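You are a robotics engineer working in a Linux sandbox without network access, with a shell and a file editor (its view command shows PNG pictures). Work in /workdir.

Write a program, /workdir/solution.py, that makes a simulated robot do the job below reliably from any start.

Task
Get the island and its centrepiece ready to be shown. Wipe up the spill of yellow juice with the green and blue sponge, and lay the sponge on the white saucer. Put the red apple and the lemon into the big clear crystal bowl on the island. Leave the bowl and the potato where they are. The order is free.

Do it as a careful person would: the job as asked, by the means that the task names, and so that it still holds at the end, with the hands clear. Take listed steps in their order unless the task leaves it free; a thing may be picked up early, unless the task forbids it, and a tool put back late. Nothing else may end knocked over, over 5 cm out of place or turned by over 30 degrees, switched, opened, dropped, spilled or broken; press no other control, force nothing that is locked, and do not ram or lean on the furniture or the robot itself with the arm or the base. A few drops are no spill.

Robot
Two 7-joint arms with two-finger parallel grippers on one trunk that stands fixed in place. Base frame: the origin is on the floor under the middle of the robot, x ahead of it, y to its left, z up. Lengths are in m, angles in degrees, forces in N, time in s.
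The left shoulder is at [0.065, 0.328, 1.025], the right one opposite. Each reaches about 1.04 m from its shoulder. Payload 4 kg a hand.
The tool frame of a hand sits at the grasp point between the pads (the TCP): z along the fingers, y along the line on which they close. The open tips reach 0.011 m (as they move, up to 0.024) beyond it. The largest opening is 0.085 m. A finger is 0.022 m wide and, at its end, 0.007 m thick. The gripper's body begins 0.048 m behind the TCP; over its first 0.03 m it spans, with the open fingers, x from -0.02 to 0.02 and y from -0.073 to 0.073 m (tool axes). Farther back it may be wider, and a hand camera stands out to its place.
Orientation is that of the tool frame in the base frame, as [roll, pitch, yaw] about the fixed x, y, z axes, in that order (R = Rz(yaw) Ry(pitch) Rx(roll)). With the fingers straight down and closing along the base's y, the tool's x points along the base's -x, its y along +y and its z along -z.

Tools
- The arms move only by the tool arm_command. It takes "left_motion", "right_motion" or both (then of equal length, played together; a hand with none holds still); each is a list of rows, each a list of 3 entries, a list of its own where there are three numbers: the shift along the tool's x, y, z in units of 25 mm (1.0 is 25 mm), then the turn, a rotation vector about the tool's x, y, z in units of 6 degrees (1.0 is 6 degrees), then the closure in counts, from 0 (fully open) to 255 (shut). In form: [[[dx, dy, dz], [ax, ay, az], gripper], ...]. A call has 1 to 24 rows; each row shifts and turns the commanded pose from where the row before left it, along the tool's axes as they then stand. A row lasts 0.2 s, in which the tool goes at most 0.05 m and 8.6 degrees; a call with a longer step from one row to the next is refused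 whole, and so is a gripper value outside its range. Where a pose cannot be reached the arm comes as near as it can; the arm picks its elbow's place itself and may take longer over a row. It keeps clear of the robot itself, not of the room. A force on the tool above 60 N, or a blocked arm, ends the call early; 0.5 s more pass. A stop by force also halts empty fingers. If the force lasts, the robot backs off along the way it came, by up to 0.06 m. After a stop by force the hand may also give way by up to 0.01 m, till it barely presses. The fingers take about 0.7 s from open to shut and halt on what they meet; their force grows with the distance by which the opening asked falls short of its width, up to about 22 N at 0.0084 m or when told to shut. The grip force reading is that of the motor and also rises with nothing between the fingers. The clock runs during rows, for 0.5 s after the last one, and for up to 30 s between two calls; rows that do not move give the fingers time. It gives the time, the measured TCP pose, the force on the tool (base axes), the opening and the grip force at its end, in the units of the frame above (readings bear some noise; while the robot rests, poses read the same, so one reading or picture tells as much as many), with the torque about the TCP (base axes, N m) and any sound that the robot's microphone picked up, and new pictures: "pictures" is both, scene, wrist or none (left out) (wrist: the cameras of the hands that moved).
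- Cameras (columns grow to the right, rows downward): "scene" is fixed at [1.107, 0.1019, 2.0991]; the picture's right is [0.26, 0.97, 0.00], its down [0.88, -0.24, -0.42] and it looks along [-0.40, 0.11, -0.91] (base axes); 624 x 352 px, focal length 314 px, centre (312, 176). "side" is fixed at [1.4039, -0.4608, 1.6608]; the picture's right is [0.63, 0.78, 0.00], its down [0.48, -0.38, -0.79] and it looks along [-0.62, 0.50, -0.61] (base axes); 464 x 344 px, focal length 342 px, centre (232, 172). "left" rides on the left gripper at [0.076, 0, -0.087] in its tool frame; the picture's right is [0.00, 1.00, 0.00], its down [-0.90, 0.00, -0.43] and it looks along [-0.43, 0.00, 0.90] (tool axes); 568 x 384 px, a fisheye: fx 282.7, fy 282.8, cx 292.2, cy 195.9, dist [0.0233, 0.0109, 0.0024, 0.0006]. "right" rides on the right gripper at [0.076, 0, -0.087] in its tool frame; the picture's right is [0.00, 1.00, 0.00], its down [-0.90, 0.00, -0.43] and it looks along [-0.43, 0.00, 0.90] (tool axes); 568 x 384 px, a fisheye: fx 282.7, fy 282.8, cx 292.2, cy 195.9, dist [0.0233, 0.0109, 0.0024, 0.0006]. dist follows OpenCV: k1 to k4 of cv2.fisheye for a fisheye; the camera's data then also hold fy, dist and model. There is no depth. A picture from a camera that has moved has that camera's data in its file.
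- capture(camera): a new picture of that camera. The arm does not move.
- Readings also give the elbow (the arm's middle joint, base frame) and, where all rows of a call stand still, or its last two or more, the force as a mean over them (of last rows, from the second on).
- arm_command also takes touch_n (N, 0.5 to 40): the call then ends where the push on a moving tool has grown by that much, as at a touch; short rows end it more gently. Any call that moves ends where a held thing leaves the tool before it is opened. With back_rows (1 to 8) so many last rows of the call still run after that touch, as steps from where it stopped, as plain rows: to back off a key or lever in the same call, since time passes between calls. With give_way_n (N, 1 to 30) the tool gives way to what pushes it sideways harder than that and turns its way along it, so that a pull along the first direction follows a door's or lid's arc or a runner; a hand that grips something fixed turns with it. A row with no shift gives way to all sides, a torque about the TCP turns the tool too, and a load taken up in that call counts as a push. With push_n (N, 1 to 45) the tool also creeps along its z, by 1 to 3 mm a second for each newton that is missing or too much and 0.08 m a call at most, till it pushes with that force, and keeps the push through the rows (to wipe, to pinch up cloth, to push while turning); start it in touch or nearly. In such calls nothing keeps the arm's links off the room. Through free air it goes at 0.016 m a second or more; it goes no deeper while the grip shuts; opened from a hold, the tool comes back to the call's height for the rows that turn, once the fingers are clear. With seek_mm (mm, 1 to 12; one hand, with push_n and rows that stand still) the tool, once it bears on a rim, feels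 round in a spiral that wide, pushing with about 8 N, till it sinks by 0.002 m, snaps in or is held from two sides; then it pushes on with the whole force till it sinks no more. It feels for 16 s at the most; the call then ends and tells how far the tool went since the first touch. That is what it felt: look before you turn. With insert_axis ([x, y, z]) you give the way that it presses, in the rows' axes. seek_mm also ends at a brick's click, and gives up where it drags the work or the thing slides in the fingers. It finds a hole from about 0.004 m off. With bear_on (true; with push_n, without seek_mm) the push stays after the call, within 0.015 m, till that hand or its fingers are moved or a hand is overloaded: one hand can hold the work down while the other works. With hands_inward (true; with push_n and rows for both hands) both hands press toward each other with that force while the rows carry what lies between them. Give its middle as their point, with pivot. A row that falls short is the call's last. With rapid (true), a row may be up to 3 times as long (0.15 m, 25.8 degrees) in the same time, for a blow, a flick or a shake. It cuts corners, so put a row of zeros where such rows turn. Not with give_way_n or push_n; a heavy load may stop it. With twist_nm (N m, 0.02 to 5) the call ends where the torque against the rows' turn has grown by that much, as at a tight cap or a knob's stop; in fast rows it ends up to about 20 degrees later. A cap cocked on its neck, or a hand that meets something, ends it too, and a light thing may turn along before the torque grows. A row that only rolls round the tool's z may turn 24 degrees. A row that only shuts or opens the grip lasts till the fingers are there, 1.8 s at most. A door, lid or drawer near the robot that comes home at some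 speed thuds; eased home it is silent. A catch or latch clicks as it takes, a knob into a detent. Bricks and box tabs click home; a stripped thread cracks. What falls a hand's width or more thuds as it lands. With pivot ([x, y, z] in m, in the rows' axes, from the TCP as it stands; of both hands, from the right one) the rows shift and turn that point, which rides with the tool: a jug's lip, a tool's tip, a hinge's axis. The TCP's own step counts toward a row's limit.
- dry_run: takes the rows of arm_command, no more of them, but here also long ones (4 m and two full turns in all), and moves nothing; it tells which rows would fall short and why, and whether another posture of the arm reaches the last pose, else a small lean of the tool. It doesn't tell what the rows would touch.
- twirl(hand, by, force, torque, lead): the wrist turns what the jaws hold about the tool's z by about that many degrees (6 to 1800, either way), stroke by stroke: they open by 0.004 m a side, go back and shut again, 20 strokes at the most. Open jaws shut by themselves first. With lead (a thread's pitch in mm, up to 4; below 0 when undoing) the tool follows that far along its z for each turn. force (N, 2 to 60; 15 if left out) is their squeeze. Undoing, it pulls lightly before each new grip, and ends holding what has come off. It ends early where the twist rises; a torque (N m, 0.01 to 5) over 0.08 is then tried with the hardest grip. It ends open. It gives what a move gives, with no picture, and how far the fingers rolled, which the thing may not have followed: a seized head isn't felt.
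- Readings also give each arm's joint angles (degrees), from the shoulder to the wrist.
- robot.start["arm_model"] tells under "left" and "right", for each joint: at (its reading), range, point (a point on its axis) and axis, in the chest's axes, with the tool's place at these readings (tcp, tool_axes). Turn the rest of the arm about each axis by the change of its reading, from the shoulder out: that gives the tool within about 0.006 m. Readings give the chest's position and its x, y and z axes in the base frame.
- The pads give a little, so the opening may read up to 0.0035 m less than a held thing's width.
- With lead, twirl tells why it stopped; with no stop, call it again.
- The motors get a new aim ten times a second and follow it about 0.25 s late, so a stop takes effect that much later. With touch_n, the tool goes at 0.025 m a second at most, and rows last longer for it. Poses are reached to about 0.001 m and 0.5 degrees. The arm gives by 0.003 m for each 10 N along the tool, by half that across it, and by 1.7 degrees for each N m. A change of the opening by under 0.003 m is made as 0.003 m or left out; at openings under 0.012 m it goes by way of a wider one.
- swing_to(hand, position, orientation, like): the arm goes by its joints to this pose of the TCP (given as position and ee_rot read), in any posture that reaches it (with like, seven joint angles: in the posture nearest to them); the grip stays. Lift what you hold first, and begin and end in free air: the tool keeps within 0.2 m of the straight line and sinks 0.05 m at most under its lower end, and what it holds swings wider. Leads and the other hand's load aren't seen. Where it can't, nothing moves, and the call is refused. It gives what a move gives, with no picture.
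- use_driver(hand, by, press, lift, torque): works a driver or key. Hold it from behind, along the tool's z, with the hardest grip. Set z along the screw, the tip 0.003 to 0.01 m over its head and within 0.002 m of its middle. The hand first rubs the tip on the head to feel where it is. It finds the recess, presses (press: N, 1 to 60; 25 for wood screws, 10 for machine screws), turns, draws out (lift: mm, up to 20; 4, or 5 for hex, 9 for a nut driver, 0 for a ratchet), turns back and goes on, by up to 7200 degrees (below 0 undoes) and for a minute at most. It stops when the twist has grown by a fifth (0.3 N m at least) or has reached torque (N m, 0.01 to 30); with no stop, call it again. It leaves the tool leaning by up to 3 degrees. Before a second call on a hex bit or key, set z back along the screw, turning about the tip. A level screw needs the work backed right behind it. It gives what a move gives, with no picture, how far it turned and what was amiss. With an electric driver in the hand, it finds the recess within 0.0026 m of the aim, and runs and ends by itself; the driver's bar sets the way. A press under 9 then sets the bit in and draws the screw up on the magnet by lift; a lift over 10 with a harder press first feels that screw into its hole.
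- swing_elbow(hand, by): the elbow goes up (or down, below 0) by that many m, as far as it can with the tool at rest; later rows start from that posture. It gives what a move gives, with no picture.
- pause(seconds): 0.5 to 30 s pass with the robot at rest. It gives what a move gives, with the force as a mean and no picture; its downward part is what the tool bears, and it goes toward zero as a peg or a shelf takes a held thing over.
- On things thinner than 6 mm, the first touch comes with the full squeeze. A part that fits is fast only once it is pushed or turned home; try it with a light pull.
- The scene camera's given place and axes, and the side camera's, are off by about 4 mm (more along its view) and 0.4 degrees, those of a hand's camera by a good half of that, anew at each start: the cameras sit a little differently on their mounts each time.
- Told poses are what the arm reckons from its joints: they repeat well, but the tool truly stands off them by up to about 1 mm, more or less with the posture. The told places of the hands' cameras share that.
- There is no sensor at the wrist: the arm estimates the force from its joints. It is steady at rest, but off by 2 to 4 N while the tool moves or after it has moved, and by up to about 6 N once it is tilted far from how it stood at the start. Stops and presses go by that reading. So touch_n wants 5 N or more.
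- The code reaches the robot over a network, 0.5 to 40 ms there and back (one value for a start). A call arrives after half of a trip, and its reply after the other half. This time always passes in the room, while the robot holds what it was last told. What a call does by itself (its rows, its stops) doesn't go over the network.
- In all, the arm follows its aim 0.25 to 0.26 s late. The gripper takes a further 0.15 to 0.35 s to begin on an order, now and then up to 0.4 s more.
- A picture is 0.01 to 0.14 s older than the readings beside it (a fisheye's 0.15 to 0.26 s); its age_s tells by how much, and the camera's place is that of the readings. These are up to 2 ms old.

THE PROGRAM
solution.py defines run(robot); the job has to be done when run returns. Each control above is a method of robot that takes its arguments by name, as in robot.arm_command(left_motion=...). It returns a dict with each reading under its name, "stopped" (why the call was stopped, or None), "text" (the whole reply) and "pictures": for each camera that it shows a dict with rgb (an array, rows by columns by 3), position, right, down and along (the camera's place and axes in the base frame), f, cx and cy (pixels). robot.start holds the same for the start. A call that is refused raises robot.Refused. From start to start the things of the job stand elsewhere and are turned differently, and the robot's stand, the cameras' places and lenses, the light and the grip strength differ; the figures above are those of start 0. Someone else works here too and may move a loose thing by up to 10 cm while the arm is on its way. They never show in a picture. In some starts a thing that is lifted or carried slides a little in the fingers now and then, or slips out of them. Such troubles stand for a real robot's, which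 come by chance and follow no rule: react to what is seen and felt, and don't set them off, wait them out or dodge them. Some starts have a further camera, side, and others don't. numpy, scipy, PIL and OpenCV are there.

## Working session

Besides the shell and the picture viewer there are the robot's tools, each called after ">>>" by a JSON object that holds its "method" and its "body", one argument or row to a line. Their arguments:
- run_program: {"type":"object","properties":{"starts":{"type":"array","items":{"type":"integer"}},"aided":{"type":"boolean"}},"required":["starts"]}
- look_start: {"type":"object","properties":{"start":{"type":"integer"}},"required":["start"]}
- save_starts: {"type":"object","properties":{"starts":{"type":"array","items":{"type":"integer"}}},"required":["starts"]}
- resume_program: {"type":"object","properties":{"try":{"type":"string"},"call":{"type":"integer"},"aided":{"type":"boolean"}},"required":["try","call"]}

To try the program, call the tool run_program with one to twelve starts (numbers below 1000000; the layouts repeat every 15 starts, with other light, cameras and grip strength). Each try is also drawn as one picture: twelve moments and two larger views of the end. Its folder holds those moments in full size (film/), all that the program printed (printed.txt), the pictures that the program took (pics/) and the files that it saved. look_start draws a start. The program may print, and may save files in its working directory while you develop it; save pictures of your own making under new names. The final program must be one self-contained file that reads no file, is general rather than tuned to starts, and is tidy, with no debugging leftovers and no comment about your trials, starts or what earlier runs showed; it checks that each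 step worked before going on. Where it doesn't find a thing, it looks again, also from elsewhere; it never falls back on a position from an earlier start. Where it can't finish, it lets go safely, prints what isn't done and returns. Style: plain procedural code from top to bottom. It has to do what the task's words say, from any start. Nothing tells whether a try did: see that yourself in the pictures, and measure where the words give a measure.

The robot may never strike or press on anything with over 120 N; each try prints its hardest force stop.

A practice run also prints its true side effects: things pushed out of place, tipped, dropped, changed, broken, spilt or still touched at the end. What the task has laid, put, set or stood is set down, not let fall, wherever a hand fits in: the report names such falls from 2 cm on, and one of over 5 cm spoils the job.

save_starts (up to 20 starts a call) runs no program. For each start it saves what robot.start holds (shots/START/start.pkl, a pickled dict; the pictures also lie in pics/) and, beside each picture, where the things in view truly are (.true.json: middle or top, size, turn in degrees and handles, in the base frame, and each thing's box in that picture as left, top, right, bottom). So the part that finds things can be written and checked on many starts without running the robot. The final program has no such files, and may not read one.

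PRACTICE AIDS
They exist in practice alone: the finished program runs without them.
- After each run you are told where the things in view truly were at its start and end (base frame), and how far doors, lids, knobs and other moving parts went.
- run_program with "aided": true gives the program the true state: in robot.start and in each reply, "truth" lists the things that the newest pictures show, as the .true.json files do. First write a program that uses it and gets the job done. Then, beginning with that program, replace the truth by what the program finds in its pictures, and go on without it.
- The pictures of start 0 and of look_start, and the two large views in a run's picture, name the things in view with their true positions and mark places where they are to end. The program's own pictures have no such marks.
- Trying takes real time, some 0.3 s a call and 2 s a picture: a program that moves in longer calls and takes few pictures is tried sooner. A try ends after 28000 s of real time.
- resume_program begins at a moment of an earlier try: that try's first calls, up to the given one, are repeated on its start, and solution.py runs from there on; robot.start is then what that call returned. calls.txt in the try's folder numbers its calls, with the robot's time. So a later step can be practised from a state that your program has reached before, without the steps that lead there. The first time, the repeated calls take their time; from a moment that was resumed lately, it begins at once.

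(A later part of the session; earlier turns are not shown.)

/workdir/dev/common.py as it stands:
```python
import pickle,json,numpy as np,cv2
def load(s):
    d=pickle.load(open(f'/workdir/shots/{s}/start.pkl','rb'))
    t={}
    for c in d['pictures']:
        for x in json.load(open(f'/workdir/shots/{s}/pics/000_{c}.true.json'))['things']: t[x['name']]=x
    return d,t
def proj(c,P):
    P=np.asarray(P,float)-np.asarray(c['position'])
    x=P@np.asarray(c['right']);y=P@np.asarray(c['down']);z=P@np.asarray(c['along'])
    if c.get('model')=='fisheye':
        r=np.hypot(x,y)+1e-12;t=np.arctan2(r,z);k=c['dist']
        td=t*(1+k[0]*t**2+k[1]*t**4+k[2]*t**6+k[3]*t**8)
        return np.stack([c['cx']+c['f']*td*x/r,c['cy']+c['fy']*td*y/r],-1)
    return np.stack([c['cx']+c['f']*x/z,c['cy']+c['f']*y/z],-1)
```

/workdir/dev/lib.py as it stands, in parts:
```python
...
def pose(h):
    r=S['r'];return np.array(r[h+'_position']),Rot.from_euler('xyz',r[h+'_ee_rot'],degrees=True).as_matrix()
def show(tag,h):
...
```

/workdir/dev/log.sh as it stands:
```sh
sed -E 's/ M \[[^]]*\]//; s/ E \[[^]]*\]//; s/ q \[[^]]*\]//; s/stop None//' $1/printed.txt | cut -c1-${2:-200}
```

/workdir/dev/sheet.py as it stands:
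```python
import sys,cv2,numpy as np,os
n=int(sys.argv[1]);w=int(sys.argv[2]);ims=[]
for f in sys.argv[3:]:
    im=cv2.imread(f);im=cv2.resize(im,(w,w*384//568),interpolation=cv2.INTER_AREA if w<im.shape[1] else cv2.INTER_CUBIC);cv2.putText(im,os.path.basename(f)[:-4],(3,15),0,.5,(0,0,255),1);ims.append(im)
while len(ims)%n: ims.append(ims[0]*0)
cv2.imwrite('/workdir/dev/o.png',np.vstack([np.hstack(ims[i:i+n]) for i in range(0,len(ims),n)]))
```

```bash
cd /workdir/dev; sh log.sh ../runs/007_start1 260 | sed -n '1p;5,30p' | grep -v "^{'sponge"; echo; sh log.sh ../runs/007_start3 | grep -E "^grip|name': '(lemon|apple)" | grep -v "^{'sponge"
```

```text
lemon [0.02098419 0.01347594 0.10069849] [-5.07828287 56.35246525 24.58458436]
go[0.524 0.399 0.96 ] t 7.9 [0.5238, 0.3993, 0.9601] [-180.0, 0.0, 87.3] F [-0.4, -0.6, 0.1] w 0.0853 0.2 
grip72 t 9.2 [0.5237, 0.3994, 0.9601] [-180.0, 0.0, 87.4] F [-0.6, -0.3, 0.0] w 0.0612 0.0 
grip82 t 10.6 [0.5237, 0.3994, 0.9601] [-180.0, 0.0, 87.4] F [-0.5, -0.4, 0.0] w 0.0585 0.1 
grip92 t 11.6 [0.5238, 0.3994, 0.9605] [-180.0, 0.0, 87.4] F [-0.3, -0.3, 0.1] w 0.0561 5.6 
go[0.524 0.399 1.073] t 12.7 [0.5235, 0.3989, 1.0734] [179.7, 0.0, 86.9] F [-0.7, 0.4, -2.5] w 0.0561 5.5 
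go[0.9471 0.2078 1.2324] t 18.1 [0.948, 0.2078, 1.2299] [-146.4, -50.3, -45.7] F [-2.4, 0.5, -2.2] w 0.0561 5.7 
go[1.021  0.1935 1.0257] t 27.2 [1.0151, 0.1929, 1.0375] [-147.7, -49.1, -44.6] F [-0.8, -1.2, -2.7] w 0.0561 5.3 stop stopped in row 17 (left hand): the force on the tool changed by as much as was asked; the commanded pose now lies on the row's line, as far a
    ["stopped in row 17 (left hand): the force on the tool changed by as much as was asked; the commanded pose now lies on the row's line, as far along as the tool got"]
{'name': 'lemon', 'centre': [1.021, 0.193, 1.033], 'size': [0.084, 0.058, 0.057], 'yaw': 135.0, 'tilt': 56, 'foot_top_z': [0.976, 1.091]}
grip55 t 28.5 [1.0159, 0.1946, 1.0384] [-147.7, -49.1, -45.1] F [-1.3, -0.3, -1.7] w 0.0666 0.1 
go[0.9471 0.2078 1.2324] t 31.9 [0.9477, 0.2085, 1.2325] [-146.7, -50.8, -45.4] F [-1.1, 0.3, -2.4] w 0.0666 0.0 
go[0.7479 0.2255 1.2324] t 34.1 [0.7478, 0.2268, 1.2321] [-146.0, -50.6, -45.8] F [-1.8, 0.5, -1.8] w 0.0666 0.0 
apple [0.01837846 0.01256947 0.09270662] [-5.63015283 55.2536519  22.16559258]
go[0.424 0.46  1.108] t 37.8 [0.4245, 0.4607, 1.1102] [179.9, 0.0, 19.3] F [-0.6, 0.2, 0.0] w 0.0666 0.2 
grip0 t 39.1 [0.4245, 0.4606, 1.1103] [179.9, 0.0, 19.3] F [-0.7, 0.1, -0.2] w 0.0853 0.1 
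go[0.424 0.46  1.028] t 40.2 [0.4244, 0.46, 1.0277] [180.0, 0.3, 19.8] F [-1.7, 1.6, -0.7] w 0.0853 0.1 
go[0.424 0.46  0.965] t 41.4 [0.4239, 0.4603, 0.9648] [-179.8, 0.0, 19.3] F [-1.3, -0.5, 0.6] w 0.0853 0.0 
grip22 t 42.5 [0.4238, 0.4604, 0.9648] [-179.8, 0.0, 19.3] F [-1.2, -0.3, 0.4] w 0.0785 0.0 
grip32 t 43.4 [0.4238, 0.4604, 0.9648] [-179.8, 0.0, 19.3] F [-1.4, -0.3, 0.4] w 0.0745 0.0 
grip42 t 44.3 [0.4238, 0.4603, 0.965] [-179.8, 0.0, 19.4] F [-0.7, -0.3, 0.5] w 0.0721 7.0 
go[0.424 0.46  1.078] t 45.2 [0.4236, 0.4607, 1.0522] [180.0, -0.2, 19.9] F [0.0, 0.1, -1.6] w 0.0707 0.1 stop stopped in row 3 (left hand): the held thing left the tool; the commanded pose is now the measured one
    ['stopped in row 3 (left hand): the held thing left the tool; the commanded pose is now the measured one']
go[0.9445 0.2069 1.2244] t 50.2 [0.9445, 0.2068, 1.2241] [-150.3, -50.7, -42.2] F [-1.1, -0.5, -1.6] w 0.0707 0.0 
go[1.0184 0.1926 1.0177] t 59.1 [1.0117, 0.1935, 1.0381] [-151.1, -49.4, -41.2] F [-2.2, -0.3, -3.5] w 0.0707 0.0 stop stopped in row 16 (left hand): the force on the tool changed by as much as was asked; the commanded pose now lies on the row's line, as far a
    ["stopped in row 16 (left hand): the force on the tool changed by as much as was asked; the commanded pose now lies on the row's line, as far along as the tool got"]

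grip0 t 11.1 [0.5744, -0.0457, 1.1035] [179.9, 0.3, 42.3] F [-1.5, -1.3, -0.4] w 0.0853 0.1 
grip72 t 14.7 [0.5745, -0.0454, 0.9603] [179.9, -0.3, 41.8] F [-1.9, -0.5, -0.1] w 0.0612 0.0 
grip82 t 16.2 [0.5745, -0.0455, 0.9603] [179.9, -0.3, 41.8] F [-1.9, -0.5, -0.2] w 0.0584 0.2 
grip92 t 18.2 [0.5746, -0.0455, 0.96] [179.9, -0.3, 41.8] F [-1.0, -0.7, 0.5] w 0.0555 4.1 stop stopped in row 2 (right hand): the held thing left the tool; the commanded pose is now the measured one
{'name': 'lemon', 'centre': [0.986, -0.372, 0.993], 'size': [0.084, 0.058, 0.057], 'yaw': 175.0, 'tilt': 37, 'foot_top_z': [0.945, 1.042]}
grip55 t 34.0 [0.9813, -0.3728, 0.9962] [-178.2, -43.9, -4.8] F [-1.9, -1.1, -0.9] w 0.0664 0.0 
grip0 t 45.3 [0.2667, -0.1969, 1.1094] [180.0, -0.1, 33.5] F [-0.1, -0.9, -0.9] w 0.0853 0.2 
grip22 t 48.9 [0.2673, -0.1952, 0.9647] [-179.9, 0.1, 33.0] F [0.3, -0.8, -0.5] w 0.0784 0.1 
grip32 t 50.3 [0.2673, -0.1952, 0.9647] [-179.9, 0.1, 33.0] F [0.3, -0.8, -0.5] w 0.0744 0.6 
grip42 t 51.8 [0.2674, -0.1952, 0.965] [-180.0, 0.1, 33.0] F [0.6, -1.0, 0.1] w 0.0736 15.2 
{'name': 'apple', 'centre': [0.967, -0.369, 1.051], 'size': [0.075, 0.075, 0.065], 'yaw': -99.0, 'tilt': 41, 'foot_top_z': [0.998, 1.104]}
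grip0 t 66.4 [0.9614, -0.3688, 1.057] [-178.0, -45.7, -6.5] F [-0.2, -0.7, 0.6] w 0.0853 0.0 
```

```bash
cd /workdir/dev
cat > col.py <<'E'
from common import *
SP={0.41:(0.56,0.0),0.18:(0.44,0.15),-0.37:(0.42,-0.40)}
def ortho(c,x0,y0,half,step,z):
    g=np.arange(-half,half,step);X,Y=np.meshgrid(x0+g,y0+g,indexing='ij')
    uv=proj(c,np.stack([X,Y,X*0+z],-1)).astype(np.float32)
    return cv2.remap(c['rgb'],uv[...,0],uv[...,1],cv2.INTER_LINEAR)
if __name__=='__main__':
    ims=[]
    for s in range(75):
        d,t=load(s);x,y=SP[t['crystal bowl']['centre'][1]]
        ims.append(ortho(d['pictures']['scene'],x,y,.1,.002,.925)[:,:,::-1])
    cv2.imwrite('o.png',np.vstack([np.hstack(ims[i:i+15]) for i in range(0,75,15)]))
E
python3 col.py
```

```text
(no output)
```

View /workdir/dev/o.png

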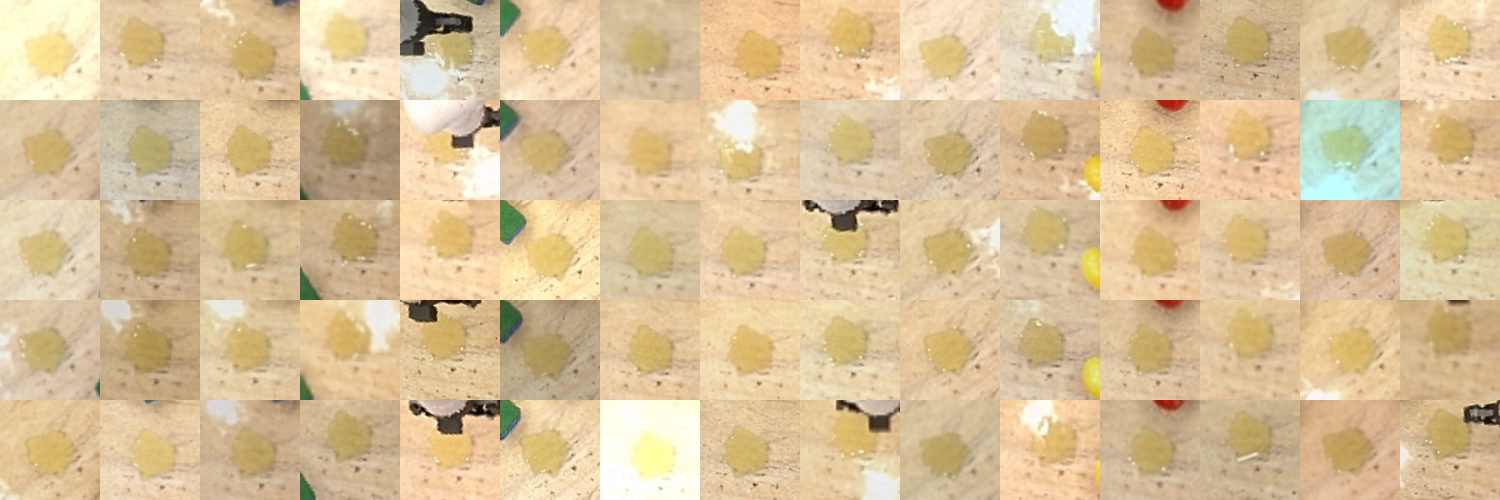

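```bash
cd /workdir/dev; cat > col2.py <<'E'
from col import *
import collections
def ref(c):
    if c.get('model'): px=c['rgb'][:230].reshape(-1,3)
    else: px=ortho(c,.8,0,.5,.01,.925).reshape(-1,3)
    px=px[px.max(1)>0.5*np.percentile(px.max(1),75)];return np.median(px,0)
D=collections.defaultdict(list);refs=[]
for s in range(80):
    d,t=load(s);sp=SP[t['crystal bowl']['centre'][1]]
    for cam,c in d['pictures'].items():
        r=ref(c);refs.append((s,cam,r))
        items={k:np.array(v['centre']) for k,v in t.items() if k!='crystal bowl'};items['spill']=np.array([*sp,.925]);items['sponge'][2]=.957
        for k,p in items.items():
            u,v=proj(c,p).round().astype(int);h,w=c['rgb'].shape[:2]
            if not(20<u<w-20 and 10<v<(230 if c.get('model') else h-10)):continue
            n=max(2,int(c['f']*.014/np.linalg.norm(p-c['position'])))
            m=np.median(c['rgb'][max(0,v-n):v+n+1,u-n:u+n+1].reshape(-1,3),0)
            D[k,'hand' if c.get('model') else 'fixed'].append((s,cam,*m,*r))
im=np.full((900,1800,3),255,np.uint8)
col={'apple':(0,0,255),'lemon':(0,200,230),'sponge':(0,160,0),'saucer':(255,0,0),'potato':(0,80,130),'spill':(200,0,200)}
for (k,ty),L in D.items():
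    for s,cam,*x in L:
        m=(np.array(x[:3])+10)/(np.array(x[3:])+10);a=np.log(m[0]/m[1]);b=np.log(m[1]/m[2])
        cv2.putText(im,str(s),(int(350+a*330)+(900 if ty=='hand' else 0),int(780-b*290)),0,.3,col[k])
for o in(0,900):
    for a in np.arange(-1,1.6,.25): im[::6,int(350+a*330)+o]=0;cv2.putText(im,str(a),(int(350+a*330)+o,895),0,.35,0)
for b in np.arange(-.25,2.6,.25): im[int(780-b*290),::6]=0;cv2.putText(im,str(b),(0,int(780-b*290)),0,.35,0)
cv2.imwrite('o2.png',im)
refs.sort(key=lambda x:x[2][0]/x[2][2]);print(refs[:8],refs[-3:]);refs.sort(key=lambda x:x[2].sum());print(refs[:4],refs[-14:])
E
python3 col2.py | sed 's/array//g'; python3 sheet.py 3 600 ../shots/{28,66,33}/pics/000_scene.png ../shots/{28,66,33}/pics/000_left.png
```

```text
[(28, 'scene', ([187., 222., 216.])), (77, 'right', ([227., 242., 230.])), (26, 'right', ([198., 210., 194.])), (5, 'right', ([255., 255., 242.])), (20, 'left', ([228., 229., 216.])), (66, 'scene', ([255., 254., 241.])), (53, 'left', ([217., 212., 203.])), (66, 'right', ([255., 254., 236.]))] [(59, 'side', ([245., 201., 157.])), (22, 'side', ([227., 183., 144.])), (38, 'side', ([215., 174., 136.]))]
[(12, 'left', ([140., 129., 118.])), (27, 'side', ([160., 141., 117.])), (18, 'scene', ([161., 141., 120.])), (72, 'right', ([177., 158., 136.]))] [(50, 'left', ([255., 235., 199.])), (38, 'right', ([255., 242., 192.])), (36, 'right', ([250., 237., 203.])), (41, 'left', ([255., 244., 197.])), (7, 'right', ([249., 241., 208.])), (77, 'right', ([227., 242., 230.])), (16, 'right', ([243., 237., 219.])), (65, 'right', ([248., 237., 215.])), (0, 'scene', ([254., 242., 207.])), (60, 'right', ([255., 244., 208.])), (29, 'right', ([255., 250., 205.])), (66, 'right', ([255., 254., 236.])), (66, 'scene', ([255., 254., 241.])), (5, 'right',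 ([255., 255., 242.]))]
```

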